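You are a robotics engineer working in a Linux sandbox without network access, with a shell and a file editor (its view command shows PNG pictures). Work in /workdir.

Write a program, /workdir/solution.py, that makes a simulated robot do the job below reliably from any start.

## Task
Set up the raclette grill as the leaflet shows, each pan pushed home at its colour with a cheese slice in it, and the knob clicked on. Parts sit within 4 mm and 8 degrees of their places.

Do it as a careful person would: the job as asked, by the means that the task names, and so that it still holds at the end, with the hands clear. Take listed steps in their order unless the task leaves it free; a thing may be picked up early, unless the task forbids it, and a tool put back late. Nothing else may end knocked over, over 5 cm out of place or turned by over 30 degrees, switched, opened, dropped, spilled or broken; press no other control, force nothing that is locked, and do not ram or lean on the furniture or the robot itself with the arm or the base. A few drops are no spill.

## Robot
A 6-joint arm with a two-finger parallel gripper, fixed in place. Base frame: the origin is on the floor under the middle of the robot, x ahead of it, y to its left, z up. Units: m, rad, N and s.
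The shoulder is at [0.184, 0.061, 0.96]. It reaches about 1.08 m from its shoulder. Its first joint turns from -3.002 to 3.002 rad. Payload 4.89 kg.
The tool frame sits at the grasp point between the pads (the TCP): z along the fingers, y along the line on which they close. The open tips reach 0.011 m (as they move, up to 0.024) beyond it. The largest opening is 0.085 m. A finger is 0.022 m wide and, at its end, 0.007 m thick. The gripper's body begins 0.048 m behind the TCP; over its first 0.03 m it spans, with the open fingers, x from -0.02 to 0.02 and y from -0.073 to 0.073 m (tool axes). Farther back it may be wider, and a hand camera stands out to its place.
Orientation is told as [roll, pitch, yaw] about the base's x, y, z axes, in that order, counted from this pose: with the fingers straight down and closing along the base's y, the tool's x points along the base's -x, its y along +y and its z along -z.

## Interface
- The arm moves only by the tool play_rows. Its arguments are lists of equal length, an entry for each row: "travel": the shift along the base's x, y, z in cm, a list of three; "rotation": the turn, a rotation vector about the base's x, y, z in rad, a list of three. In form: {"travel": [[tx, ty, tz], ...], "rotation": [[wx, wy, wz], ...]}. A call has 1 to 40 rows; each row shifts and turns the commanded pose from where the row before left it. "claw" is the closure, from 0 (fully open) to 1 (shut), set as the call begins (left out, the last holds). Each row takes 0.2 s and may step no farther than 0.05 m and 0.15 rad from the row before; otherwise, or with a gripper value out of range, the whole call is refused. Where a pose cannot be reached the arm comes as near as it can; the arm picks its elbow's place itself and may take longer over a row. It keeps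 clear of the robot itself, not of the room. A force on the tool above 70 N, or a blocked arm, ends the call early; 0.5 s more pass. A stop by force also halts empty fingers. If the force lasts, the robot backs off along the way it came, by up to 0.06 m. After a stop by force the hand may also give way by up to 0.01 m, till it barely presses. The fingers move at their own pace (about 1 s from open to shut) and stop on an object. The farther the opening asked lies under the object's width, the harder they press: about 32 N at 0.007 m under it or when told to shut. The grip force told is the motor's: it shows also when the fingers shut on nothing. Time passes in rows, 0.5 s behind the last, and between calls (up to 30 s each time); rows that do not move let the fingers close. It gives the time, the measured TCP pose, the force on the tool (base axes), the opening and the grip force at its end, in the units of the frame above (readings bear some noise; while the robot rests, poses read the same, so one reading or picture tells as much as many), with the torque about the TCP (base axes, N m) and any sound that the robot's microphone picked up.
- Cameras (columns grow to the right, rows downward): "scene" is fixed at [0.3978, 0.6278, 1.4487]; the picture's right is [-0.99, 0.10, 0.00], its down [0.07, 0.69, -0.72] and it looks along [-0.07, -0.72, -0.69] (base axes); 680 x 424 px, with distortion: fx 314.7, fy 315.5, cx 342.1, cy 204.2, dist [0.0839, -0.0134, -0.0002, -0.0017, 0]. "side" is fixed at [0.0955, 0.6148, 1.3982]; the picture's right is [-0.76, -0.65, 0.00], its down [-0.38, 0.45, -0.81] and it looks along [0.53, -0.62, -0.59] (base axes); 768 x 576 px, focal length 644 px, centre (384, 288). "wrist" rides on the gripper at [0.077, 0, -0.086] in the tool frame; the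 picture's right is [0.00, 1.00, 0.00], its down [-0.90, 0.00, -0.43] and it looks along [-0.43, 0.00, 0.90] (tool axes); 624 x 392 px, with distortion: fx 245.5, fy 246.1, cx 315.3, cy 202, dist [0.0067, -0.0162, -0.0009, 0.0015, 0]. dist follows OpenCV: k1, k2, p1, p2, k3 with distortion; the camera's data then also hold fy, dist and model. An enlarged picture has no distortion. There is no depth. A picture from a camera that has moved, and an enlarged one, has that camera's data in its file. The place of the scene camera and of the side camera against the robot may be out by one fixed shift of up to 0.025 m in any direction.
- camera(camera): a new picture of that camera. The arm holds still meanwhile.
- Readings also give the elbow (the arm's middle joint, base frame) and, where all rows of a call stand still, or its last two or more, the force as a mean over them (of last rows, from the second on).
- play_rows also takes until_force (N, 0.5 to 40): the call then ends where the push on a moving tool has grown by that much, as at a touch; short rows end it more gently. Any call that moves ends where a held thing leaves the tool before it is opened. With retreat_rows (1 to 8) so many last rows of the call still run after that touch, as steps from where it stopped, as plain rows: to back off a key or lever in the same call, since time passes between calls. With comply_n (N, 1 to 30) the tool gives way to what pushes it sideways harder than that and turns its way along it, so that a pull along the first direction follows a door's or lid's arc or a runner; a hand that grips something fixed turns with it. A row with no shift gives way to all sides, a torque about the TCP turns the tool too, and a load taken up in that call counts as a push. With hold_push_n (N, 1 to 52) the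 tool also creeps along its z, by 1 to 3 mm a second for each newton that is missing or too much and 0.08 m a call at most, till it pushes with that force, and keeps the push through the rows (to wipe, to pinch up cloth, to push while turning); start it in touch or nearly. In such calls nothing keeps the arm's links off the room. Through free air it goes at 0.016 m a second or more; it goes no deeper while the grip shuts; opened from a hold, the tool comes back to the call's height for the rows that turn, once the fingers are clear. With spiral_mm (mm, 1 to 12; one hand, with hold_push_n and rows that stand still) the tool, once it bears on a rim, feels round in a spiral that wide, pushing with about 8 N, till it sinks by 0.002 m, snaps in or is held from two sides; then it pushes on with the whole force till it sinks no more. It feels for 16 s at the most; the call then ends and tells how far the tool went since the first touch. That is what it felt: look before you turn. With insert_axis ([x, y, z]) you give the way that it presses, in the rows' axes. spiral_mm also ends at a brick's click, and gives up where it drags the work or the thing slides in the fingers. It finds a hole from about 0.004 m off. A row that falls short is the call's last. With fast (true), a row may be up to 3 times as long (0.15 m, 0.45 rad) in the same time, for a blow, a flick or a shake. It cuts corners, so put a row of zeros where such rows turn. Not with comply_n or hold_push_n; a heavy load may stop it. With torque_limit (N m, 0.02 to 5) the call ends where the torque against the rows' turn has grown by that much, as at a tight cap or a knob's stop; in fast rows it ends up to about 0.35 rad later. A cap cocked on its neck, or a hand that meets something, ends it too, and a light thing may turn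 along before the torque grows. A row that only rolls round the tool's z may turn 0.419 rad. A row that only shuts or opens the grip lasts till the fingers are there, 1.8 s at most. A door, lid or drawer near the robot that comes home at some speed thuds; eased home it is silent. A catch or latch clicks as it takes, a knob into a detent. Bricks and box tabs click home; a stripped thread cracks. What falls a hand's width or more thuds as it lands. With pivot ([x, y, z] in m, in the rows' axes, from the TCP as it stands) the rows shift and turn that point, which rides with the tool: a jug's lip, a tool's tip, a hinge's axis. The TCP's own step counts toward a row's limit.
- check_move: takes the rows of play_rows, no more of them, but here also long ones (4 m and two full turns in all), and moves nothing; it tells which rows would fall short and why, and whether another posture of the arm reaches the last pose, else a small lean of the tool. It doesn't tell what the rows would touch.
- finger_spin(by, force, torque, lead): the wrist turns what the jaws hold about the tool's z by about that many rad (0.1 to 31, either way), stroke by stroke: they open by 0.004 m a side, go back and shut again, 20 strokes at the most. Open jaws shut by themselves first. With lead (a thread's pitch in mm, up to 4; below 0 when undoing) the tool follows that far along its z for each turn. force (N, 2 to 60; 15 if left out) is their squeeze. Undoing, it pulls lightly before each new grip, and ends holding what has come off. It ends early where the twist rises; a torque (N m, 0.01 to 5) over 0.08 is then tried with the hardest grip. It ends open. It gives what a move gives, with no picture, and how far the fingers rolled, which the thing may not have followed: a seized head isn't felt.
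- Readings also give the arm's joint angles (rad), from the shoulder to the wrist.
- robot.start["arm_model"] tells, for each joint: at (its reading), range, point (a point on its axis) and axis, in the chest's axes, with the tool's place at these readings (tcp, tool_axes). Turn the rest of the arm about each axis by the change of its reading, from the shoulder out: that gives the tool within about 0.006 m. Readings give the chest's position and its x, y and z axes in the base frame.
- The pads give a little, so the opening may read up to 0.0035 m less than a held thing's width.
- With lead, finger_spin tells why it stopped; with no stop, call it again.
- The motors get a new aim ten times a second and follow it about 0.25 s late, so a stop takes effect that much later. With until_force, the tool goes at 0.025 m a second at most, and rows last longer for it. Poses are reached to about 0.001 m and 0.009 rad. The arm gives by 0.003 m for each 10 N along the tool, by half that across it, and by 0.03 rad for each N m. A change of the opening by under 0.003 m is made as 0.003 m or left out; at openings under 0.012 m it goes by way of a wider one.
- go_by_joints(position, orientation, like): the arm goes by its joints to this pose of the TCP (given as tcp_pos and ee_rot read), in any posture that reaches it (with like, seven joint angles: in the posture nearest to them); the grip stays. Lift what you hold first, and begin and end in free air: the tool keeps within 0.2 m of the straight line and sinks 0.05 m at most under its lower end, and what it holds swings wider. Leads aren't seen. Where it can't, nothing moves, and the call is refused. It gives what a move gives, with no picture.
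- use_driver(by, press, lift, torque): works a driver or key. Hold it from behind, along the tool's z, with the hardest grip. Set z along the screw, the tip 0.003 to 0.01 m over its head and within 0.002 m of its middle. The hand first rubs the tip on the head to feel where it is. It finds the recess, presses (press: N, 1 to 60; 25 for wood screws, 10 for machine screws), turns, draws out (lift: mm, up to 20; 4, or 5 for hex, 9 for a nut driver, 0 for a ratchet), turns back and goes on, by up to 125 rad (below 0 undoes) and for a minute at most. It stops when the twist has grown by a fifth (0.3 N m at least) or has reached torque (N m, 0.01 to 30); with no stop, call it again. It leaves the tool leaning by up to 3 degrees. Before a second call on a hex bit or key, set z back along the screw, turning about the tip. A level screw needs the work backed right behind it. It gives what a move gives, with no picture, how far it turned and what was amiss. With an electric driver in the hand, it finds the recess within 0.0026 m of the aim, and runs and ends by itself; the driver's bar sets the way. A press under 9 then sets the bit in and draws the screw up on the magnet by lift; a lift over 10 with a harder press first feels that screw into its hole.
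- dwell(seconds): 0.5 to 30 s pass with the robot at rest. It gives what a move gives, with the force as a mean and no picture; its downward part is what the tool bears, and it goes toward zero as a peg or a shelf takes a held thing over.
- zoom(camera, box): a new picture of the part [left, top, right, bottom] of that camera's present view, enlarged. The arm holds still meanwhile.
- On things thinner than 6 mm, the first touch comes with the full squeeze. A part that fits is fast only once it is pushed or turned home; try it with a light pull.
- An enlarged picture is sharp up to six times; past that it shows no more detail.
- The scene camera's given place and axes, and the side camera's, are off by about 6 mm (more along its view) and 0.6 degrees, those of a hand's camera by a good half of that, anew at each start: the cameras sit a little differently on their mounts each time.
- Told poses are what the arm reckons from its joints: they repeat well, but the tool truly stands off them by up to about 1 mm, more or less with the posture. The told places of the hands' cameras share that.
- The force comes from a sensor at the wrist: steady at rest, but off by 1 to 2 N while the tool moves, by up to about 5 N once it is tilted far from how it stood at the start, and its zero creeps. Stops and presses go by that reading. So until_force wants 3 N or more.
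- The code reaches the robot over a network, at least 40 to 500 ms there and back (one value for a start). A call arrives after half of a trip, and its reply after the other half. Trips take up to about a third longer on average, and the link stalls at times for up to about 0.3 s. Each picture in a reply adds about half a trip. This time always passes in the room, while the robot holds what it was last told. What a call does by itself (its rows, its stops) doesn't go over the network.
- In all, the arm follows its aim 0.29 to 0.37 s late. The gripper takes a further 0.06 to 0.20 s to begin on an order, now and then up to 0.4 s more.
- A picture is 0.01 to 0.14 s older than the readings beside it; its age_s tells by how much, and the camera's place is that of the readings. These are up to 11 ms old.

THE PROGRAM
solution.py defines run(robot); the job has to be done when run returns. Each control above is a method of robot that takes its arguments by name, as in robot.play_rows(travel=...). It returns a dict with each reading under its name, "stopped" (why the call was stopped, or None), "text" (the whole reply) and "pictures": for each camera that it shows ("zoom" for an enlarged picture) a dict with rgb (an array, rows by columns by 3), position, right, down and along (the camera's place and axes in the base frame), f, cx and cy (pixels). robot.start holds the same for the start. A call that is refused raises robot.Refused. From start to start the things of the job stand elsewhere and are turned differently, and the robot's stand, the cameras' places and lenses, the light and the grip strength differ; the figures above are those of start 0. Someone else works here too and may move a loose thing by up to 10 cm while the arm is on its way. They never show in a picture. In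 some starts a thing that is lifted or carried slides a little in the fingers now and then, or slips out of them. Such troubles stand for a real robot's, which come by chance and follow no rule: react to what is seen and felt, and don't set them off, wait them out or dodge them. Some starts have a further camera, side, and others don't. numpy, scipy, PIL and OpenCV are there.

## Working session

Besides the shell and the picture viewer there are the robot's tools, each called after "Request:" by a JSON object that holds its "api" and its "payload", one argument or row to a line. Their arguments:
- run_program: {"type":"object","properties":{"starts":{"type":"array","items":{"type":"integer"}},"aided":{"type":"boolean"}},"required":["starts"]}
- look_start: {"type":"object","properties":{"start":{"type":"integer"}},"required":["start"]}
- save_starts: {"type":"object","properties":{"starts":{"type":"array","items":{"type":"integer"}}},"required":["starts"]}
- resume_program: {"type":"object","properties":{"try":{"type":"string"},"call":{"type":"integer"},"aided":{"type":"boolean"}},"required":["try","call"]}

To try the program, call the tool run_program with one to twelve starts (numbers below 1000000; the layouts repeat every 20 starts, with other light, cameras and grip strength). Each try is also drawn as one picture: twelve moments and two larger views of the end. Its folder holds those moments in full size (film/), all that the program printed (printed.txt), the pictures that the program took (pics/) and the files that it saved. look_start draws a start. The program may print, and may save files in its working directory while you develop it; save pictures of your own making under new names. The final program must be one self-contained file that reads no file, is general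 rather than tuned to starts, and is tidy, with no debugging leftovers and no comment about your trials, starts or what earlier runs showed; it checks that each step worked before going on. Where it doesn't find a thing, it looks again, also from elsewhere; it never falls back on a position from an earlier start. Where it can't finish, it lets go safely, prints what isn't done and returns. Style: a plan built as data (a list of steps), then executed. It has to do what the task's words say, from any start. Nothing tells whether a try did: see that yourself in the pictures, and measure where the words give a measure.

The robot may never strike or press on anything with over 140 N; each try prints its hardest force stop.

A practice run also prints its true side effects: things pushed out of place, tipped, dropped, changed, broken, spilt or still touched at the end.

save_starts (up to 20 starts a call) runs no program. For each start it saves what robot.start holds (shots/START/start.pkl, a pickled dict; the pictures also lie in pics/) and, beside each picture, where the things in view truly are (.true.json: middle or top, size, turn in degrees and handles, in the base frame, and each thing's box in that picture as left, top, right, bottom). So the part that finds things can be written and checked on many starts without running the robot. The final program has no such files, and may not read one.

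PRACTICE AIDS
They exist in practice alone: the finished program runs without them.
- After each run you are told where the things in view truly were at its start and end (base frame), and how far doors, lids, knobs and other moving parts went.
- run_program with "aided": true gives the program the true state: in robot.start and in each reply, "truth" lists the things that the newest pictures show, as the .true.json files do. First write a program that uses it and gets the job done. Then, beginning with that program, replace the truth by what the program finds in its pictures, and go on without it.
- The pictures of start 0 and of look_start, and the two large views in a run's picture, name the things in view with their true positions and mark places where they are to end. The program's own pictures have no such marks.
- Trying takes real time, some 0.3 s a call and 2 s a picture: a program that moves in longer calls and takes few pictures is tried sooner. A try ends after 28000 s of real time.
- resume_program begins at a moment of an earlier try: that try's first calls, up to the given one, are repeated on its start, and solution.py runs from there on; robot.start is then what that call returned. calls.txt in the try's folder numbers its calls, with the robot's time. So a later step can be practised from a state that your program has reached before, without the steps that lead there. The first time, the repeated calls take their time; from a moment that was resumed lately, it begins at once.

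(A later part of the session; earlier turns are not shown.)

Request:
{"api": "run_program", "payload": {
  "starts": [140,141,142,143]
}}

```text
start 140: the program ran to its end; ended at 4432 s after 2144 calls; force stops 0; side effects: none; picture: runs/031_start140/film.png
truly, at the start (base frame, m): raclette grill middle [0.597, -0.009, 0.784], turned -89.0 degrees; red raclette pan middle [0.479, 0.275, 0.755], turned 0.0 degrees; yellow raclette pan middle [0.558, 0.275, 0.755], turned 0.0 degrees; green raclette pan middle [0.637, 0.275, 0.755], turned 0.0 degrees; blue raclette pan middle [0.716, 0.275, 0.755], turned 0.0 degrees; raclette slice middle [0.493, 0.397, 0.771], turned -90.0 degrees; raclette slice middle [0.703, 0.397, 0.771], turned -90.0 degrees; raclette slice middle [0.563, 0.397, 0.771], turned -90.0 degrees; raclette slice middle [0.633, 0.397, 0.771], turned -90.0 degrees; ribbed plate middle [0.648, -0.3, 0.76], turned -90.0 degrees; pancake plate middle [0.511, -0.3, 0.76], turned -90.0 degrees; cheese scraper middle [0.662, -0.423, 0.802], turned -90.0 degrees; cheese scraper middle [0.606, -0.423, 0.802], turned -90.0 degrees; cheese scraper middle [0.55, -0.423, 0.802], turned -90.0 degrees; cheese scraper middle [0.494, -0.423, 0.802], turned -90.0 degrees; heat knob middle [0.723, -0.42, 0.756], turned -90.0 degrees
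truly, at the end (base frame, m): raclette grill middle [0.597, -0.009, 0.784], turned -89.0 degrees; red raclette pan middle [0.559, 0.094, 0.769], turned -89.0 degrees; yellow raclette pan middle [0.561, 0.024, 0.769], turned -89.0 degrees; green raclette pan middle [0.563, -0.044, 0.769], turned -89.0 degrees; blue raclette pan middle [0.564, -0.113, 0.769], turned -89.0 degrees; raclette slice middle [0.493, 0.397, 0.771], turned -90.0 degrees; raclette slice middle [0.703, 0.397, 0.771], turned -90.0 degrees; raclette slice middle [0.563, 0.397, 0.771], turned -90.0 degrees; raclette slice middle [0.633, 0.397, 0.771], turned -90.0 degrees; ribbed plate middle [0.596, 0.062, 0.828], turned -89.0 degrees; pancake plate middle [0.599, -0.078, 0.828], turned -89.0 degrees; cheese scraper middle [0.553, 0.147, 0.836], turned 1.0 degrees; cheese scraper middle [0.564, 0.116, 0.863], turned 12.0 degrees; cheese scraper middle [0.563, -0.418, 0.774], turned -81.0 degrees; cheese scraper middle [0.633, 0.146, 0.836], turned -180.0 degrees; heat knob middle [0.585, -0.164, 0.829], turned -88.0 degrees

start 141: the program ran to its end; ended at 4386 s after 2655 calls; force stops 1, the hardest at 93 N; side effects: none; picture: runs/031_start141/film.png
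truly, at the start (base frame, m): raclette grill middle [0.468, 0.044, 0.784], turned -88.0 degrees; red raclette pan middle [0.379, 0.325, 0.755], turned 0.0 degrees; yellow raclette pan middle [0.458, 0.325, 0.755], turned 0.0 degrees; green raclette pan middle [0.537, 0.325, 0.755], turned 0.0 degrees; blue raclette pan middle [0.616, 0.325, 0.755], turned 0.0 degrees; raclette slice middle [0.393, 0.447, 0.771], turned -90.0 degrees; raclette slice middle [0.603, 0.447, 0.771], turned -90.0 degrees; raclette slice middle [0.463, 0.447, 0.771], turned -90.0 degrees; raclette slice middle [0.533, 0.447, 0.771], turned -90.0 degrees; ribbed plate middle [0.548, -0.25, 0.76], turned -90.0 degrees; pancake plate middle [0.411, -0.25, 0.76], turned -90.0 degrees; cheese scraper middle [0.562, -0.373, 0.802], turned -90.0 degrees; cheese scraper middle [0.506, -0.373, 0.802], turned -90.0 degrees; cheese scraper middle [0.45, -0.373, 0.802], turned -90.0 degrees; cheese scraper middle [0.394, -0.373, 0.802], turned -90.0 degrees; heat knob middle [0.623, -0.37, 0.756], turned -90.0 degrees
truly, at the end (base frame, m): raclette grill middle [0.467, 0.044, 0.784], turned -88.0 degrees; red raclette pan middle [0.428, 0.146, 0.769], turned -88.0 degrees; yellow raclette pan middle [0.429, 0.078, 0.769], turned -88.0 degrees; green raclette pan middle [0.432, 0.008, 0.769], turned -88.0 degrees; blue raclette pan middle [0.435, -0.059, 0.769], turned -90.0 degrees; raclette slice middle [0.393, 0.447, 0.771], turned -90.0 degrees; raclette slice middle [0.603, 0.447, 0.771], turned -90.0 degrees; raclette slice middle [0.463, 0.447, 0.771], turned -90.0 degrees; raclette slice middle [0.533, 0.447, 0.771], turned -90.0 degrees; ribbed plate middle [0.466, 0.115, 0.828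], turned -88.0 degrees; pancake plate middle [0.471, -0.025, 0.828], turned -88.0 degrees; cheese scraper middle [0.359, 0.055, 0.763], turned -148.0 degrees; cheese scraper middle [0.449, 0.2, 0.836], turned 2.0 degrees; cheese scraper middle [0.585, -0.131, 0.743], turned 105.0 degrees; cheese scraper middle [0.53, 0.18, 0.794], turned 93.0 degrees; heat knob middle [0.458, -0.111, 0.829], turned -88.0 degrees

start 142: the program ran to its end; ended at 4927 s after 2618 calls; force stops 0; side effects: raclette scraper0 on the floor; raclette scraper2 on the floor; raclette scraper3 on the floor; picture: runs/031_start142/film.png
truly, at the start (base frame, m): raclette grill middle [0.481, 0.146, 0.784], turned -89.0 degrees; red raclette pan middle [0.38, 0.425, 0.755], turned 0.0 degrees; yellow raclette pan middle [0.459, 0.425, 0.755], turned 0.0 degrees; green raclette pan middle [0.538, 0.425, 0.755], turned 0.0 degrees; blue raclette pan middle [0.617, 0.424, 0.755], turned 0.0 degrees; raclette slice middle [0.393, 0.547, 0.771], turned -90.0 degrees; raclette slice middle [0.603, 0.547, 0.771], turned -90.0 degrees; raclette slice middle [0.463, 0.547, 0.771], turned -90.0 degrees; raclette slice middle [0.533, 0.547, 0.771], turned -90.0 degrees; ribbed plate middle [0.548, -0.15, 0.76], turned -90.0 degrees; pancake plate middle [0.411, -0.15, 0.76], turned -90.0 degrees; cheese scraper middle [0.562, -0.273, 0.802], turned -90.0 degrees; cheese scraper middle [0.506, -0.273, 0.802], turned -90.0 degrees; cheese scraper middle [0.45, -0.273, 0.802], turned -90.0 degrees; cheese scraper middle [0.394, -0.273, 0.802], turned -90.0 degrees; heat knob middle [0.623, -0.27, 0.756], turned -90.0 degrees
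truly, at the end (base frame, m): raclette grill middle [0.481, 0.146, 0.784], turned -89.0 degrees; red raclette pan middle [0.442, 0.25, 0.769], turned -89.0 degrees; yellow raclette pan middle [0.443, 0.181, 0.769], turned -89.0 degrees; green raclette pan middle [0.444, 0.113, 0.769], turned -89.0 degrees; blue raclette pan middle [0.447, 0.043, 0.769], turned -89.0 degrees; raclette slice middle [0.393, 0.547, 0.771], turned -90.0 degrees; raclette slice middle [0.603, 0.547, 0.771], turned -90.0 degrees; raclette slice middle [0.463, 0.547, 0.771], turned -90.0 degrees; raclette slice middle [0.533, 0.547, 0.771], turned -90.0 degrees; ribbed plate middle [0.48, 0.217, 0.828], turned -89.0 degrees; pancake plate middle [0.482, 0.077, 0.828], turned -89.0 degrees; cheese scraper middle [0.579, -0.541, 0.003], turned 8.0 degrees; cheese scraper middle [0.463, 0.301, 0.836], turned -179.0 degrees; cheese scraper middle [0.644, -0.493, 0.003], turned -28.0 degrees; cheese scraper middle [0.302, 0.047, 0.003], turned -148.0 degrees; heat knob middle [0.469, -0.009, 0.829], turned -89.0 degrees

start 143: the program ran to its end; ended at 5121 s after 2701 calls; force stops 0; side effects: none; picture: runs/031_start143/film.png
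truly, at the start (base frame, m): raclette grill middle [0.503, 0.04, 0.784], turned -90.0 degrees; red raclette pan middle [0.379, 0.325, 0.755], turned 0.0 degrees; yellow raclette pan middle [0.458, 0.325, 0.755], turned 0.0 degrees; green raclette pan middle [0.537, 0.325, 0.755], turned 0.0 degrees; blue raclette pan middle [0.616, 0.325, 0.755], turned 0.0 degrees; raclette slice middle [0.393, 0.447, 0.771], turned -90.0 degrees; raclette slice middle [0.603, 0.447, 0.771], turned -90.0 degrees; raclette slice middle [0.463, 0.447, 0.771], turned -90.0 degrees; raclette slice middle [0.533, 0.447, 0.771], turned -90.0 degrees; ribbed plate middle [0.548, -0.25, 0.76], turned -90.0 degrees; pancake plate middle [0.409, -0.234, 0.76], turned -176.0 degrees; cheese scraper middle [0.562, -0.373, 0.802], turned -90.0 degrees; cheese scraper middle [0.506, -0.373, 0.802], turned -90.0 degrees; cheese scraper middle [0.45, -0.373, 0.802], turned -90.0 degrees; cheese scraper middle [0.394, -0.373, 0.802], turned -90.0 degrees; heat knob middle [0.623, -0.37, 0.756], turned -90.0 degrees
truly, at the end (base frame, m): raclette grill middle [0.503, 0.04, 0.784], turned -90.0 degrees; red raclette pan middle [0.467, 0.145, 0.769], turned -90.0 degrees; yellow raclette pan middle [0.467, 0.075, 0.769], turned -90.0 degrees; green raclette pan middle [0.467, 0.006, 0.769], turned -90.0 degrees; blue raclette pan middle [0.466, -0.063, 0.769], turned -90.0 degrees; raclette slice middle [0.393, 0.447, 0.771], turned -90.0 degrees; raclette slice middle [0.603, 0.447, 0.771], turned -90.0 degrees; raclette slice middle [0.463, 0.447, 0.771], turned -90.0 degrees; raclette slice middle [0.533, 0.447, 0.771], turned -90.0 degrees; ribbed plate middle [0.504, 0.111, 0.828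], turned -90.0 degrees; pancake plate middle [0.503, -0.029, 0.828], turned -90.0 degrees; cheese scraper middle [0.463, 0.194, 0.836], turned 0.0 degrees; cheese scraper middle [0.567, -0.133, 0.751], turned -52.0 degrees; cheese scraper middle [0.516, 0.194, 0.836], turned 0.0 degrees; cheese scraper middle [0.629, -0.104, 0.749], turned -124.0 degrees; heat knob middle [0.487, -0.115, 0.829], turned -90.0 degrees
```

```bash
cd /workdir; for n in 140 141 142 143; do echo == $n; grep -hE "RESULT|DROP|SETUP|^To |Not done" runs/031_start$n/printed.txt | cut -c1-130; done; cat dev/v.py; cat dev/l.sh dev/d.sh
```

```text
== 140
    DROP 0 at [-57. -11. 142.] v 87
To stand scraper 3 in its slot: the scraper does not go in.
    RESULT 0 ok 2
    DROP 1 at [-131.  -14.  141.] v 107
To stand scraper 3 in its slot: the scraper is not to be seen.
To stand scraper 3 in its slot: the scraper is not to be seen.
To stand scraper 3 in its slot: the scraper is not to be seen.
To stand scraper 3 in its slot: the scraper is not to be seen.
To stand scraper 3 in its slot: the scraper is not to be seen.
To stand scraper 3 in its slot: the scraper is not to be seen.
To stand scraper 3 in its slot: the scraper is not to be seen.
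    RESULT 1 FAILED 7
    SETUP Trouble('the scraper is not where it was')
    SETUP Trouble('the scraper is not where it was')
    DROP 4 at [362. -49. 153.] v 186
    RESULT 4 ok 2
    DROP 5 at [-56.  34. 153.] v 199
    RESULT 5 ok 2
    DROP 6 at [214.  13. 153.] v 222
    RESULT 6 ok 1
    DROP 7 at [-130.   13.  152.] v 231
To stand scraper 2 in its slot: it slipped out of the fingers.
To stand scraper 2 in its slot: it slipped out of the fingers.
    RESULT 7 ok 4
    DROP 8 at [-57.   2. 152.] v 260
    RESULT 8 ok 2
    SETUP Trouble('the fingers met something beside the scraper')
    DROP 10 at [412. -87. 153.] v 276
To stand scraper 2 in its slot: the scraper is not where it was.
To stand scraper 2 in its slot: the scraper is not where it was.
To stand scraper 2 in its slot: the scraper is not where it was.
To stand scraper 2 in its slot: the scraper is not where it was.
To stand scraper 2 in its slot: the scraper is not where it was.
To stand scraper 2 in its slot: the scraper is not where it was.
To stand scraper 2 in its slot: the scraper is not where it was.
    RESULT 10 FAILED 7
    DROP 11 at [ 411. -114.   98.] v 312
To stand scraper 1 in its slot: the scraper is stuck.
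To stand scraper 1 in its slot: the scraper is stuck.
To stand scraper 1 in its slot: the scraper is stuck.
    RESULT 11 ok 4
Not done: lay a slice in the blue pan.
Not done: lay a slice in the green pan.
Not done: lay a slice in the yellow pan.
Not done: lay a slice in the red pan.
Not done: stand scraper 2 in its slot.
Not done: stand scraper 3 in its slot.
== 141
    DROP 0 at [245. -41. 141.] v 69
    RESULT 0 ok 2
    DROP 1 at [181.  14. 141.] v 82
    RESULT 1 ok 2
    DROP 2 at [389. -83. 141.] v 95
    RESULT 2 ok 1
    DROP 3 at [391. -32. 141.] v 104
    RESULT 3 ok 2
    DROP 4 at [419.  25. 138.] v 117
To stand scraper 4 in its slot: the fingers met something beside the scraper.
To stand scraper 4 in its slot: the fingers met something beside the scraper.
To stand scraper 4 in its slot: the fingers met something beside the scraper.
To stand scraper 4 in its slot: the fingers met something beside the scraper.
    RESULT 4 ok 5
    DROP 5 at [216.  40. 152.] v 146
    RESULT 5 ok 1
    DROP 6 at [119.  -8. 141.] v 155
    RESULT 6 ok 1
    DROP 7 at [-105.  -16.  141.] v 164
    RESULT 7 ok 1
    DROP 8 at [225. -57. 141.] v 173
    RESULT 8 ok 3
    DROP 9 at [-130.  -42.  121.] v 188
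    RESULT 9 ok 2
    DROP 10 at [414. -92. 142.] v 201
    RESULT 10 ok 1
    DROP 11 at [372.  67. 131.] v 210
    RESULT 11 ok 1
    DROP 12 at [-133.   78.  121.] v 219
To stand scraper 1 in its slot: the scraper is not to be seen.
To stand scraper 1 in its slot: the scraper is not to be seen.
To stand scraper 1 in its slot: the scraper is not to be seen.
To stand scraper 1 in its slot: the scraper is not to be seen.
To stand scraper 1 in its slot: the scraper is not to be seen.
To stand scraper 1 in its slot: the scraper is not to be seen.
To stand scraper 1 in its slot: the scraper is not to be seen.
    RESULT 12 FAILED 7
    DROP 13 at [ 93. -64. 122.] v 324
    RESULT 13 ok 1
    DROP 14 at [ -6.  -1. 142.] v 335
    RESULT 14 ok 2
    DROP 15 at [ 93. -38. 141.] v 348
To stand scraper 4 in its slot: the scraper is not where it was.
To stand scraper 4 in its slot: the scraper is not where it was.
To stand scraper 4 in its slot: the scraper is not where it was.
To stand scraper 4 in its slot: the scraper is not where it was.
To stand scraper 4 in its slot: the scraper is not where it was.
To stand scraper 4 in its slot: the scraper is not where it was.
To stand scraper 4 in its slot: the scraper is not where it was.
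    RESULT 15 FAILED 7
    DROP 16 at [ 85.  15. 141.] v 384
To stand scraper 2 in its slot: there is no way to grip the scraper.
To stand scraper 2 in its slot: there is no way to grip the scraper.
To stand scraper 2 in its slot: there is no way to grip the scraper.
To stand scraper 2 in its slot: there is no way to grip the scraper.
To stand scraper 2 in its slot: there is no way to grip the scraper.
To stand scraper 2 in its slot: there is no way to grip the scraper.
To stand scraper 2 in its slot: there is no way to grip the scraper.
    RESULT 16 FAILED 7
Not done: lay a slice in the blue pan.
Not done: lay a slice in the green pan.
Not done: lay a slice in the yellow pan.
Not done: lay a slice in the red pan.
Not done: stand scraper 1 in its slot.
Not done: stand scraper 2 in its slot.
Not done: stand scraper 4 in its slot.
== 142
    DROP 0 at [120.  27. 151.] v 68
To stand scraper 1 in its slot: the scraper is not to be seen.
To stand scraper 1 in its slot: the scraper is not to be seen.
To stand scraper 1 in its slot: the scraper is not to be seen.
To stand scraper 1 in its slot: the scraper is not to be seen.
To stand scraper 1 in its slot: the scraper is not to be seen.
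To stand scraper 1 in its slot: the scraper is not to be seen.
To stand scraper 1 in its slot: the scraper is not to be seen.
    RESULT 0 FAILED 7
    DROP 1 at [418. -40. 131.] v 161
    RESULT 1 ok 1
    DROP 2 at [420.  72.  97.] v 172
To stand scraper 4 in its slot: the scraper is not to be seen.
To stand scraper 4 in its slot: the scraper is not to be seen.
To stand scraper 4 in its slot: the scraper is not to be seen.
To stand scraper 4 in its slot: the scraper is not to be seen.
To stand scraper 4 in its slot: the scraper is not to be seen.
To stand scraper 4 in its slot: the scraper is not to be seen.
To stand scraper 4 in its slot: the scraper is not to be seen.
    RESULT 2 FAILED 7
    SETUP TypeError('can only concatenate list (not "NoneType") to list')
    SETUP TypeError('can only concatenate list (not "NoneType") to list')
    DROP 5 at [418. -40.  97.] v 263
To stand scraper 2 in its slot: the scraper is not to be seen.
To stand scraper 2 in its slot: the scraper is not to be seen.
To stand scraper 2 in its slot: the scraper is not to be seen.
To stand scraper 2 in its slot: the scraper is not to be seen.
To stand scraper 2 in its slot: the scraper is not to be seen.
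To stand scraper 2 in its slot: the scraper is not to be seen.
To stand scraper 2 in its slot: the scraper is not to be seen.
    RESULT 5 FAILED 7
    DROP 6 at [-151.   13.  121.] v 347
    RESULT 6 ok 1
    DROP 7 at [ 84. -49. 121.] v 358
    RESULT 7 ok 1
    DROP 8 at [393. -94. 122.] v 367
    RESULT 8 ok 2
    DROP 9 at [133.  16. 122.] v 380
To stand scraper 3 in its slot: the scraper is not to be seen.
To stand scraper 3 in its slot: the scraper does not go in.
To stand scraper 3 in its slot: the scraper does not go in.
To stand scraper 3 in its slot: the scraper does not go in.
    RESULT 9 ok 5
Not done: lay a slice in the blue pan.
Not done: lay a slice in the green pan.
Not done: lay a slice in the yellow pan.
Not done: lay a slice in the red pan.
Not done: stand scraper 1 in its slot.
Not done: stand scraper 2 in its slot.
Not done: stand scraper 4 in its slot.
== 143
To set the ribbed plate on: it slipped out of the fingers.
To set the ribbed plate on: it slipped out of the fingers.
To stand scraper 4 in its slot: it slipped out of the fingers.
    DROP 0 at [ 241. -107.  122.] v 92
    RESULT 0 ok 1
    DROP 1 at [217.  34. 131.] v 101
    RESULT 1 ok 1
    DROP 2 at [290. -38. 142.] v 114
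    RESULT 2 ok 2
    DROP 3 at [-155.   14.  131.] v 127
    RESULT 3 ok 1
    DROP 4 at [-132.  -12.  141.] v 130
    RESULT 4 ok 1
    DROP 5 at [ 94. -14. 142.] v 139
    RESULT 5 ok 1
    DROP 6 at [315.  47. 131.] v 148
    RESULT 6 ok 1
    DROP 7 at [288.  -1. 141.] v 157
    RESULT 7 ok 1
    DROP 8 at [ 389. -105.  121.] v 166
To stand scraper 4 in its slot: it slipped out of the fingers.
    RESULT 8 ok 4
    DROP 9 at [141.  25. 141.] v 196
To stand scraper 3 in its slot: there is no way to grip the scraper.
To stand scraper 3 in its slot: there is no way to grip the scraper.
To stand scraper 3 in its slot: there is no way to grip the scraper.
To stand scraper 3 in its slot: there is no way to grip the scraper.
To stand scraper 3 in its slot: there is no way to grip the scraper.
To stand scraper 3 in its slot: there is no way to grip the scraper.
To stand scraper 3 in its slot: there is no way to grip the scraper.
    RESULT 9 FAILED 7
    DROP 10 at [414.  61. 141.] v 215
To stand scraper 2 in its slot: the scraper is stuck.
To stand scraper 2 in its slot: the scraper is stuck.
    RESULT 10 ok 3
    DROP 11 at [ 93.   0. 151.] v 236
To stand scraper 1 in its slot: there is no way to grip the scraper.
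To stand scraper 1 in its slot: there is no way to grip the scraper.
To stand scraper 1 in its slot: there is no way to grip the scraper.
To stand scraper 1 in its slot: there is no way to grip the scraper.
To stand scraper 1 in its slot: there is no way to grip the scraper.
To stand scraper 1 in its slot: there is no way to grip the scraper.
To stand scraper 1 in its slot: there is no way to grip the scraper.
    RESULT 11 FAILED 7
    DROP 12 at [321. -87. 122.] v 253
To stand scraper 2 in its slot: the scraper is not where it was.
    RESULT 12 ok 2
    DROP 13 at [117. -18. 141.] v 269
    RESULT 13 ok 2
    DROP 14 at [ 18.  -6. 141.] v 282
    RESULT 14 ok 1
    DROP 15 at [318. -88. 122.] v 291
    RESULT 15 ok 1
    DROP 16 at [ -7.  12. 142.] v 300
    RESULT 16 ok 1
    DROP 17 at [-153.  -48.  121.] v 309
To stand scraper 4 in its slot: the scraper is not to be seen.
    RESULT 17 ok 4
Not done: lay a slice in the blue pan.
Not done: lay a slice in the green pan.
Not done: lay a slice in the yellow pan.
Not done: lay a slice in the red pan.
Not done: stand scraper 1 in its slot.
Not done: stand scraper 3 in its slot.
from t import *
@lru_cache
def gains_of(d): return white_balance(cv2.imdecode(pickle.load(open(f'{d}/v001.pk','rb'))['rgb'],1))
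def loadpk(d,n):
    o=pickle.load(open(f'{d}/v{n:03d}.pk','rb')); rgb=cv2.imdecode(o['rgb'],1); T=o['told']
    pic=dict(rgb=rgb,position=spot(T)/1000,right=T[:3,0],down=T[:3,1],along=T[:3,2],f=o['f'],cx=o['c'][0],cy=o['c'][1])
    v=View(pic,o['tool'],o['opening'],o['mount'],gains_of(d)); v.raw=rgb; v.truth=o['truth']; v.n=n; return v
SH=dict(grill=GRILL,ribbed=RIBBED,pancake=PANCAKE,slice=SLICE,knob=KNOB,scraper=SCRAPER,tray=TRAY,**{c:pan(c) for c in PAN_COLOURS})
def fits(d): return pickle.load(open(d+'/fits.pk','rb'))
def scr(f): return [([(Hollow if h and h[0] else Solid)(c,p) for c,p,*h in sh],P) for sh,P in f['screens']]
def rundir(a): return f'/workdir/runs/{a}'
if __name__=='__main__':
    d=rundir(sys.argv[1]); F=fits(d); ims=[]
    for a in sys.argv[2:]:
        n=int(a); v=loadpk(d,n); im=draw(v,[],1); txt=a
        for f in F:
            if n in f['v']:
                e=find_edges(v,SH[f['name']],f['pose'],1,[v.hand,*scr(f)]); txt+=f" {f['name']} {f['sup']:.2f}"
                for p,s in zip(v.project(e.points),e.support()): cv2.circle(im,tuple(np.int32(p*16)),24,(0,int(255*s),int(255*(1-s))),-1,cv2.LINE_AA,4)
        cv2.putText(im,txt,(4,16),0,0.55,(255,0,255),2); ims.append(im)
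    mont(ims,'/workdir/v/a.png',min(3,len(ims)),w=520,h=325)
#!/bin/bash
# brief log: only troubles
for d in /workdir/runs/$1*; do echo "== $(basename $d)"; grep -v '^$' $d/printed.txt | grep -E "^To |^Not|try [2-9]|FAIL|MISSING|UNDONE|Error|^end|heard.*thud|stopped" | cut -c1-${2:-150} | head -${3:-14}; done
#!/bin/bash
for d in /workdir/runs/$1*; do echo "== $(basename $d)"; grep -v '^$' $d/printed.txt | grep -E "DROP|^To |^Not|Error|left the tool|no way \{|  drag" | sed 's/^To //; s/^ *//; s/stopped stopped in row//; s/; the commanded.*//' | grep -v "it slipped\|there is no way to grip" | cut -c1-${2:-150} | awk '{k=substr($0,1,38)} k!=p {print} {p=k}'; done
```

```bash
cd /workdir; export OMP_NUM_THREADS=1; python - <<'E'
import cv2,glob
ims=[]
for n in (140,141,142,143):
    fs=sorted(glob.glob(f'runs/031_start{n}/film/*'))
    print(n,[f.split('/')[-1] for f in fs][-4:])
E
cat src/60_scene.py
```

```text
140 ['08_2904s.png', '09_3391s.png', '10_3961s.png', '11_4432s.png']
141 ['08_2776s.png', '09_3243s.png', '10_3785s.png', '11_4386s.png']
142 ['08_3012s.png', '09_3515s.png', '10_4330s.png', '11_4927s.png']
143 ['08_3117s.png', '09_3648s.png', '10_4485s.png', '11_5121s.png']
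# ---------------------------------------------------------------- the table and what lies on it

TABLE_HEIGHT = 740  # roughly; the grill's pose gives it exactly
SAG = 30            # how far a carried part may sink in the fingers


def grid(middle, radius, grain):
    steps = np.arange(-radius, radius, grain)
    return np.stack(np.meshgrid(steps, steps, [0.0]), axis=-1).reshape(-1, 3) + middle


def patch(middle, depth, width):
    return middle + np.array(list(itertools.product((-depth, depth), (-width, width), (0, 50))))


def apart(shape, a, b):
    """The farthest that a corner of the shape at one pose lies from those at the other."""
    corners = np.vstack([solid.points[::4] for solid in shape[:2]])
    every = np.vstack([solid.points for solid in shape[:2]])
    return norm(moved(a, corners)[:, None] - moved(b, every), axis=2).min(axis=1).max()


def distinct(shape, poses, gap, count):
    kept = []
    for pose in poses:
        if len(kept) < count and all(apart(shape, pose, other) > gap for other in kept):
            kept.append(pose)
    return kept


def at_height(pose, height):
    return shift(z=height - pose[2, 3]) @ pose


def solids(things):
    return [solid.at(pose) for shape, pose in things for solid in shape if solid.colour != "line"]


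class Scene:
    def __init__(self, arm):
        self.arm, self.grill, self.table = arm, Part("grill", GRILL_KIND), None
        self.parts, self.trays, self.holders = [], [], []
        self.ghosts = {}  # where each lost part and its riders were last, kept clear of until it is found

    def known(self):
        return [part for part in [self.grill, *self.parts] if part.known]

    def riders(self, base):
        return [part for part in self.known() if part.rides(base)]

    def screens(self, part):
        return [(other.kind.shape, other.pose) for other in self.known() if other is not part] + self.holders

    def obstacles(self, without=()):
        things = [(part.kind.shape, part.pose) for part in self.known() if part not in without]
        trays = [(TRAY[1:] + TRAY_RIMS, tray) for tray in self.trays]
        return solids(itertools.chain(things, *self.ghosts.values(), trays, self.holders, [(ROOM, self.table)]))

    def lose(self, part):
        if part.known:
            self.ghosts.setdefault(part, [(each.kind.shape, each.pose) for each in (part, *self.riders(part))])
        part.set(None)
        part.doubtful = True

    def confirm(self, part):
        self.ghosts.pop(part, None)
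        part.doubtful = False

    def ground(self, points):
        """The points that are over the table, set on the table, a tray or the grill."""
        points = points.copy()
        points[:, 2] = self.table[2, 3]
        tops = [(tray, (160, 118), 6) for tray in self.trays] + [(self.grill.pose, (172, 56), 79)] * self.grill.known
        for pose, half, height in tops:
            points[(abs(moved(inv(pose), points)[:, :2]) < half).all(axis=1), 2] += height
        return points[(abs(moved(inv(self.table), points)[:, :2]) < (650, 260)).all(axis=1)]

    # ---- getting about

    def clear_ways(self, target):
        """Level ways to above the target that are clear of everything, the lowest first. A load may go round a corner."""
        start, load = self.arm.pose, self.riders(self.arm)
        carried = solids([(part.kind.shape, inv(start) @ part.pose) for part in load])
        body, obstacles = self.arm.body() + carried, self.obstacles(load)
        if not clear(body, [target], obstacles, 2):
            return
        axes = self.grill.pose[:3, :2].T if load else []
        corners = [[shift(*axis * (axis @ (spot(start) - spot(target)))) @ target] for axis in axes]
        heights = min(start[2, 3], target[2, 3]) + np.arange(0, 330, 10 if load else 20)
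        for height, between in itertools.product(heights, [[], *corners]):
            way = [at_height(start, max(height, start[2, 3])), *[at_height(corner, height) for corner in between],
                   at_height(target, height if load else max(height, target[2, 3]))]
            steps = path(way, 15, 8)
            if (clear(carried, [shift(z=-SAG) @ step for step in steps], obstacles, 11)
                    and clear(body, steps, obstacles, 9) and clear(body, path([way[-1], target], 15, 8), obstacles, 2)):
                yield way + [target]

    def route(self, target):
        """The lowest clear way to the target that is within reach, if there is one."""
        if abs(bearing(target)[3] - wrist_middle(target)) < 165:
            for refusals, way in enumerate(itertools.islice(self.clear_ways(target), 16)):
                if self.arm.reaches(way):
                    return way
                if not refusals and not self.arm.reaches([target]):
                    break
        return None

    def travel(self, *targets):
        """Goes to the first of the targets that it can get to."""
        way = next(filter(None, map(self.route, targets)), None)
        if way is None:
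            raise Trouble("there is no clear way")
        self.arm.move(*way, stride=25 if self.riders(self.arm) else 40)

    def look(self, points, distance, swing, pitch=-12):
        """Points the hand at the points, its camera swung aside from the robot's side, and takes a picture."""
        middle = (points.min(axis=0) + points.max(axis=0)) / 2
        yaw = np.degrees(np.arctan2(middle[1], middle[0]))
        self.travel(*[stance(*middle, yaw + swing * share, 0, lean) @ shift(z=-distance - more)
                      for more, share, lean in itertools.product((0, 60), (1, 0.5), (pitch, 0, 15, -35))])
        return self.arm.view(points)

    def overview(self, x, y, yaw):
        """A picture of the whole table from above (x, y), and the points on the table that it is to show."""
        self.arm.move(at_height(self.arm.pose, max(self.arm.pose[2, 3], TABLE_HEIGHT + 300)),
                      stance(x, y, TABLE_HEIGHT + 400, yaw, 0, 12))
        points = grid((x, y, TABLE_HEIGHT if self.table is None else self.table[2, 3]), 600, GRILL_KIND.grain)
        points = points[abs(points[:, 0] - x) < 250]
        return self.arm.view(points), points

    # ---- finding things

    def survey(self):
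        """Finds the grill, and calibrates the camera on it."""
        for vantage in ((560, 50, 0), (480, 200, 25), (480, -100, -25), (650, 50, 0)):
            view, points = self.overview(*vantage)
            for _, pose in self.candidates([view], self.grill, points, GRILL_KIND.rests)[:1]:
                self.grill.set(pose)
                self.table = shift(*spot(pose)) @ turn(z=-90)
                views = [self.look(self.grill.surround(15), 220, swing, 0) for swing in (0, 60, -60)]
                views += [self.look(patch(moved(pose, (end * 155, 0, 40)), 70, 45), 130, end * swing, pitch)
                          for end in (-1, 1) for swing, pitch in ((70, -20), (0, 15), (-70, -20))]
                self.arm.mount, pose = calibrate(views, pose)
                self.grill.set(pose)
                self.table = at_height(self.table, pose[2, 3])
                if all(self.shows(self.grill, [view]) for view in views):
                    self.grill.doubtful = self.grill.laid_out = False
                    return views
            self.grill.set(None)
            self.table, self.arm.mount = None, SAME
        raise Trouble("the grill is not to be seen")

    def take_stock(self):
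        """Finds the trays at both sides of the grill, and on them the parts that still lie as laid out."""
        parts, sights = [part for part in self.parts if part.laid_out], []
        view, points = self.overview(*np.clip(spot(self.table)[:2], (500, -100), (650, 250)), 0)
        self.trays = []
        for side in (-1, 1):
            beside = points[side * moved(inv(self.table), points)[:, 0] > 250]
            found = [tray for _, tray in self.candidates([view], Part("tray", TRAY_KIND), beside, TRAY_KIND.rests)[:1]]
            self.trays += found
            middle = spot(found[0]) if found else moved(self.table, (side * 335, 0, 0))
            sights.append((middle, [self.look(patch(middle, 150, 110), 200, side * swing) for swing in (-35, 35)]))
        if len(self.trays) == 2 and parts == self.parts:  # the leaflet stands midway behind the trays
            self.table[:2, 3] = np.mean(self.trays, axis=0)[:2, 3]
        self.holders = []
        for part in parts:
            self.lose(part)
        for _, views in sights:
            self.blank_known(views)
        for part in parts:
            self.find_laid_out(part, sights)
        for kind in (SLICE_KIND, SCRAPER_KIND):  # like parts are used from the nearest on
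            row = [part for part in parts if part.kind is kind]
            poses = sorted((part.pose for part in row if part.known), key=lambda pose: pose[0, 3])
            for part, pose in itertools.zip_longest(row, poses):
                part.set(pose)
        for part in parts:
            if part.known:
                self.confirm(part)

    def find_laid_out(self, part, sights):
        kind, found = part.kind, []
        for middle, views in sights:
            ground = self.ground(grid(middle, 165, kind.grain))
            found += [(support, pose, views) for support, pose in self.candidates(
                views, part, ground[abs(ground[:, 1] - middle[1]) < 125], kind.rests, kind.holder)]
        if found:
            _, pose, views = max(found, key=lambda item: item[0])
            part.set(pose)
            if kind.holder:  # holders stand square on their tray, whose turn is the easier to see
                tray = min(self.trays, key=lambda tray: norm(spot(tray) - part.middle), default=pose)
                angle = (heading(tray) - heading(pose) + 45) % 90 - 45
                part.set(shift(*part.middle) @ turn(z=angle) @ shift(*-part.middle) @ pose)
                self.holders.append((kind.holder, part.pose))
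                self.refit(part, views, NEARLY[:5] + (0.2,))
            for view in views:
                view.blank(kind.shape, part.pose)

    def blank_known(self, views):
        for view, part in itertools.product(views, self.known()):
            if not part.doubtful:
                view.blank(part.kind.shape, part.pose)

    def candidates(self, views, part, ground, rests, holder=()):
        """Where the pictures may show the part: (support, pose), the best first."""
        shape, grain = [*part.kind.shape, *holder], part.kind.grain

        def refined(poses):
            fits = [fit(views, shape, pose, LEVEL, None, self.screens(part), (2 * grain, 1.5 * grain) + REACHES) for pose in poses]
            return sorted([(support, pose) for pose, support in fits], key=lambda item: -item[0])

        rough = [pose for view in views for pose in distinct(shape, rough_poses(view, shape, rests, ground, grain), 5 * grain, 4)]
        found = refined(distinct(shape, rough, grain, 8))
        for _ in range(2):  # parallel edges can hold a fit beside the true place, so the best is tried from all round
            if found and 0.25 < found[0][0] < 0.6:
                found = refined([found[0][1]] + [shift(*moved(turn(z=angle), (2.5 * grain, 0, 0))) @ found[0][1]
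                                                 for angle in range(0, 360, 60)])[:1] + found[1:]
        return [(support, pose) for support, pose in found if support > 0.7 * part.kind.least_support]

    def shows(self, part, views):
        """Whether the pictures show the part right where it is thought to be."""
        _, support = fit(views, part.shape, part.pose, STEADY, None, self.screens(part), FINE, credit=5)
        return support > part.kind.least_support

    def refit(self, part, views, *spreads, frame=None, credit=0):
        """Corrects the part's pose if the pictures bear it out, and tells whether they do.

        The larger a correction, the more clearly it has to fit better.
        """
        frame = shift(*part.middle) @ turn(z=heading(part.pose)) if frame is None else frame
        starts = [(spreads[0], np.zeros(6), FINE)]
        for spread in spreads:
            offsets = [side * step for step in np.diag(spread) if step.max() >= 3 for side in (1.5, -1.5)]
            starts += [(spread, offset, REACHES) for offset in [np.zeros(6), *offsets]]
        shape, fits = part.shape, []
        for spread, offset, reaches in starts:
            start = frame @ twist(offset) @ inv(frame) @ part.pose
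            pose, support = fit(views, shape, start, spread, frame, self.screens(part), reaches, credit)
            fits.append((support - min(0.18, 0.03 * apart(shape, part.pose, pose)), support, pose))
            if fits[-1][0] > 0.7:
                break
        _, support, pose = max(fits, key=lambda item: item[0])
        if support > part.kind.least_support:
            part.set(pose, part.base)
        return support > part.kind.least_support

    def study(self, part, spreads, swings=(-45, 45)):
        """Looks closely from two sides at where the part should be, and tells whether it is there."""
        views = [self.look(part.surround(30), 110, swing) for swing in swings]
        if part.base is not None and not self.refit(part.base, views, STEADY, credit=20):
            part.base.doubtful = True
        if not self.refit(part, views, *spreads):
            return False
        for rider in self.parts:
            if rider.base is part and rider.doubtful:
                rider.doubtful = not self.refit(rider, views, NEARLY, SEATED, credit=10)
        return True

    def has_room(self, part, pose):
        """Whether the part can be at the pose, and not inside another thing."""
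        others = solids([(other.kind.shape, other.pose) for other in self.known()
                         if not (other.doubtful or other is part or other.rides(part))])
        return clear(part.kind.shape, [pose], [solid for solid in others if not isinstance(solid, Hollow)], -4)

    def search(self, part):
        """Looks for a lost part round its last place, and then all over the table."""
        kind = part.kind
        places = [moved(self.table, (x, y, 0)) for x in (-540, -335, -110, 110, 335, 540) for y in (-110, 60)]
        self.lose(part)
        if part in self.ghosts:
            last = spot(at_height(self.ghosts[part][0][1], self.table[2, 3]))
            places = [last] + sorted(places, key=lambda place: norm(place - last))
        for middle in places * (part.searches < 2):
            with suppress(Trouble):
                views = [self.look(patch(middle, 130, 130), 180, swing) for swing in (-35, 35)]
                self.blank_known(views)
                ground = self.ground(grid(middle, 150, kind.grain))
                found = self.candidates(views, part, ground, [*kind.rests, *kind.strays])
                for pose in [pose for _, pose in found if self.has_room(part, shift(z=10) @ pose)][:2]:
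                    part.set(pose)
                    if self.study(part, (LEVEL, kind.tilted)) and self.has_room(part, part.pose):
                        return self.confirm(part)
            self.lose(part)
        part.searches += 1
        raise Trouble(f"the {part.name} is not to be seen")

    def locate(self, part):
        """Makes sure of where the part is."""
        if part.doubtful:
            self.arm.grip(85)
            spreads = (NEARLY, SEATED if part.base else LEVEL, part.kind.tilted)
            if part.known and any(self.study(part, spreads, swings) for swings in ((-45, 45), (80, 10))):
                self.confirm(part)
            elif part.laid_out:
                self.take_stock()
            if part.doubtful:
                part.laid_out = False
                self.search(part)

    def inspect(self):
        """Looks the grill over, and doubts each part on it that does not show where it was left."""
        self.arm.grip(85)
        views = [self.look(self.grill.surround(50), 180, swing, 0) for swing in (-45, 45)]
        self.grill.doubtful = not self.refit(self.grill, views, STEADY)
        for part in self.parts:
            part.doubtful |= part.base is self.grill and not self.shows(part, views)
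```

View /workdir/runs/031_start141/film.png

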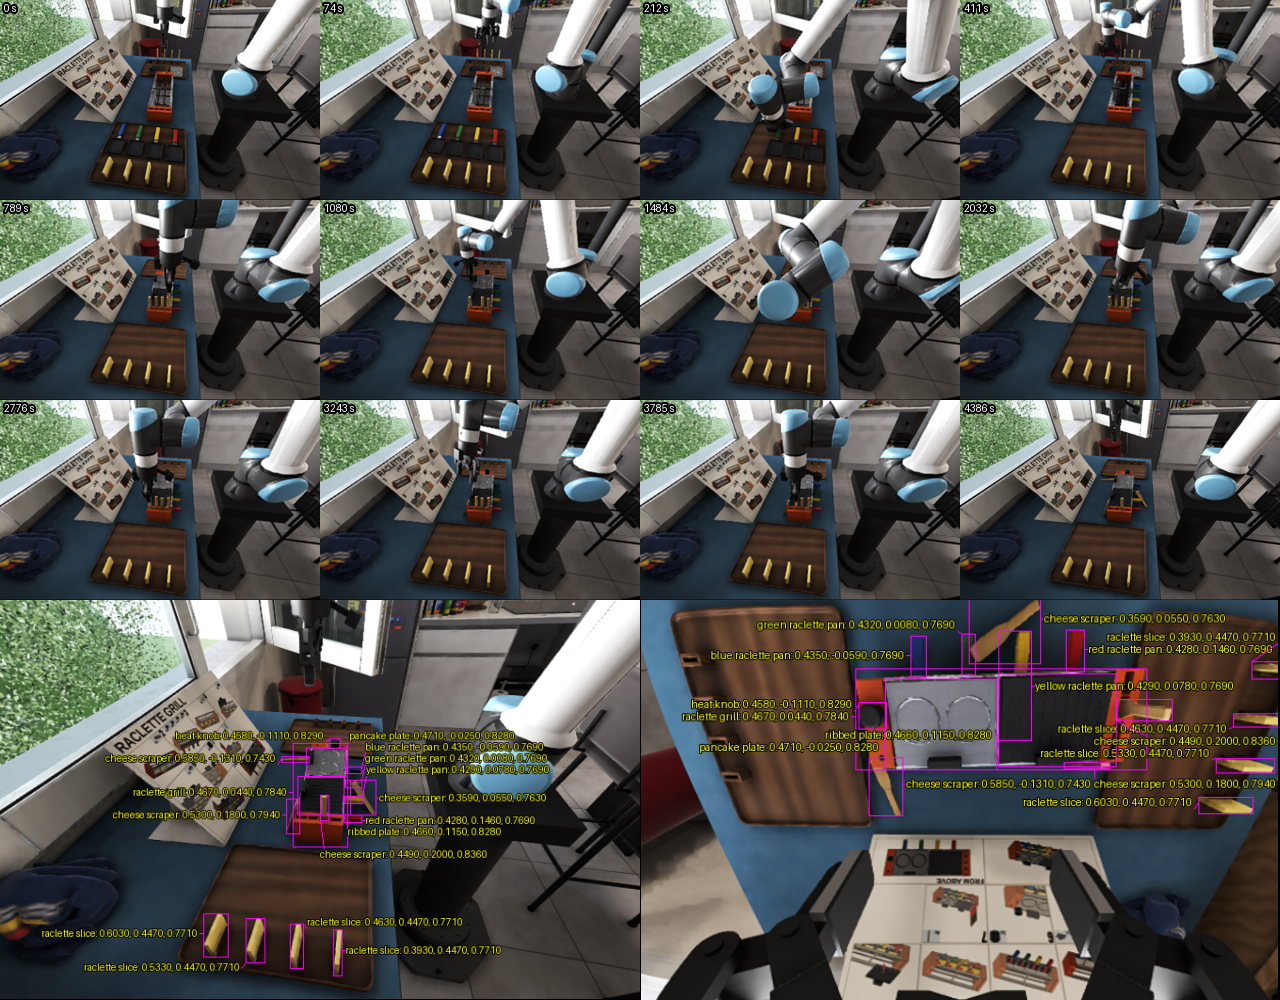

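```bash
cd /workdir; cat /tmp/o3.py; cat /tmp/o4.py; grep -n -A14 "DROP 16" runs/031_start141/printed.txt | cut -c1-220
```

```text
from off import *
from v import fits
import re
def scene_of(run, n, near):
    d='/workdir/runs/'+run; F=fits(d)
    sc,plan=world(n)
    l=[l for l in open(d+'/printed.txt') if 'mount' in l][-1]
    T=re.findall(r'array\(\[([^\]]*)\]\), np.float64\(([^)]*)\)',l); sc.trays=[shift(*map(float,a.split(',')))@turn(z=float(b)) for a,b in T]
    sc.grill.set([f for f in F if f['name']=='grill' and f['ok']][-1]['pose'])
    for s in plan[:-1]:
        if s.part.known: s.part.set(s.goal,s.base)
    P=[f for f in F if f['name']=='scraper' and f['ok'] and f['who']=='study' and norm(moved(f['pose'],(0,0,56))-near)<5][-1]
    plan[-1].part.set(P['pose']); print(P['v'])
    return sc,plan[-1]
for a in (('027_start95',15,(666,-43,744)),('027_start96',16,(750,-141,745))):
    sc,step=scene_of(*a); w=Worker(sc); part=step.part; obs=sc.obstacles([part])
    print(moved(inv(sc.grill.pose),part.middle), moved(inv(sc.trays[1]),part.middle), gaps(part.kind.shape,part.pose,obs))
    for t in touches(part,(0,40,-40),(0,6,-6,11,-11))[::2]: print('  ',spot(t).round(),gaps(sc.arm.body(14),t,obs)[:2])
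exec(open('/tmp/o3.py').read().split('for a in')[0])
import time
for a in (('027_start95',15,(666,-43,744)),('027_start96',16,(750,-141,745)),('030_start123',3,(455,-174,755)),('029_start115',15,(598,-124,751))):
    sc,step=scene_of(*a); w=Worker(sc); part=step.part
    def drag(p,way,places): print('drag',way.round(),len(places))
    w.drag=drag; t=time.process_time()
    aside=w.detour(step); c=w.choose(aside,part.pose); print(c and c[0])
    try: w.free(aside)
    except Trouble as e: print(e)
    print(round(time.process_time()-t,1))
601:    DROP 16 at [ 85.  15. 141.] v 384
602-[4243s] stand scraper 2 in its slot try 1
603-    fit study grill v[385, 386] sup 0.82 d [-0.1 -0.1 -0. ] [ 0.  0. -0.] 
604-    candidates scraper v[387, 388] [(0.6, [530.0, -149.0, 753.0], 94), (0.6, [530.0, -148.0, 753.0], 94), (0.6, [530.0, -148.0, 753.0], 94)] truth []
605-    fit study scraper v[389, 390] sup 0.28->0.59#14 d [  3.1  -2.1 -10.4] [17.5 -1.8 -0.3] 
606-    no way {('pick', False): 48} [ 586. -134.  739.] [ 0.3 -0.9 -0.3] [0.9 0.3 0.1]
607-    detour no way False {('pick', False): 96}
608-    no way {('pick', False): 16} [ 586. -134.  739.] [ 0.3 -0.9 -0.3] [0.9 0.3 0.1]
609-To stand scraper 2 in its slot: there is no way to grip the scraper.
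610-    UNDONE [  45.3 -352.9  -43.5] [ 0.6 87.6 25. ]
611-[4288s] stand scraper 2 in its slot try 2
612-    fit study grill v[391, 392] sup 0.85 d [-0.  -0.1 -0. ] [0. 0. 0.] 
613-    no way {('pick', False): 48} [ 586. -134.  739.] [ 0.3 -0.9 -0.3] [0.9 0.3 0.1]
614-    detour no way False {('pick', False): 96}
615-    no way {('pick', False): 16} [ 586. -134.  739.] [ 0.3 -0.9 -0.3] [0.9 0.3 0.1]
```

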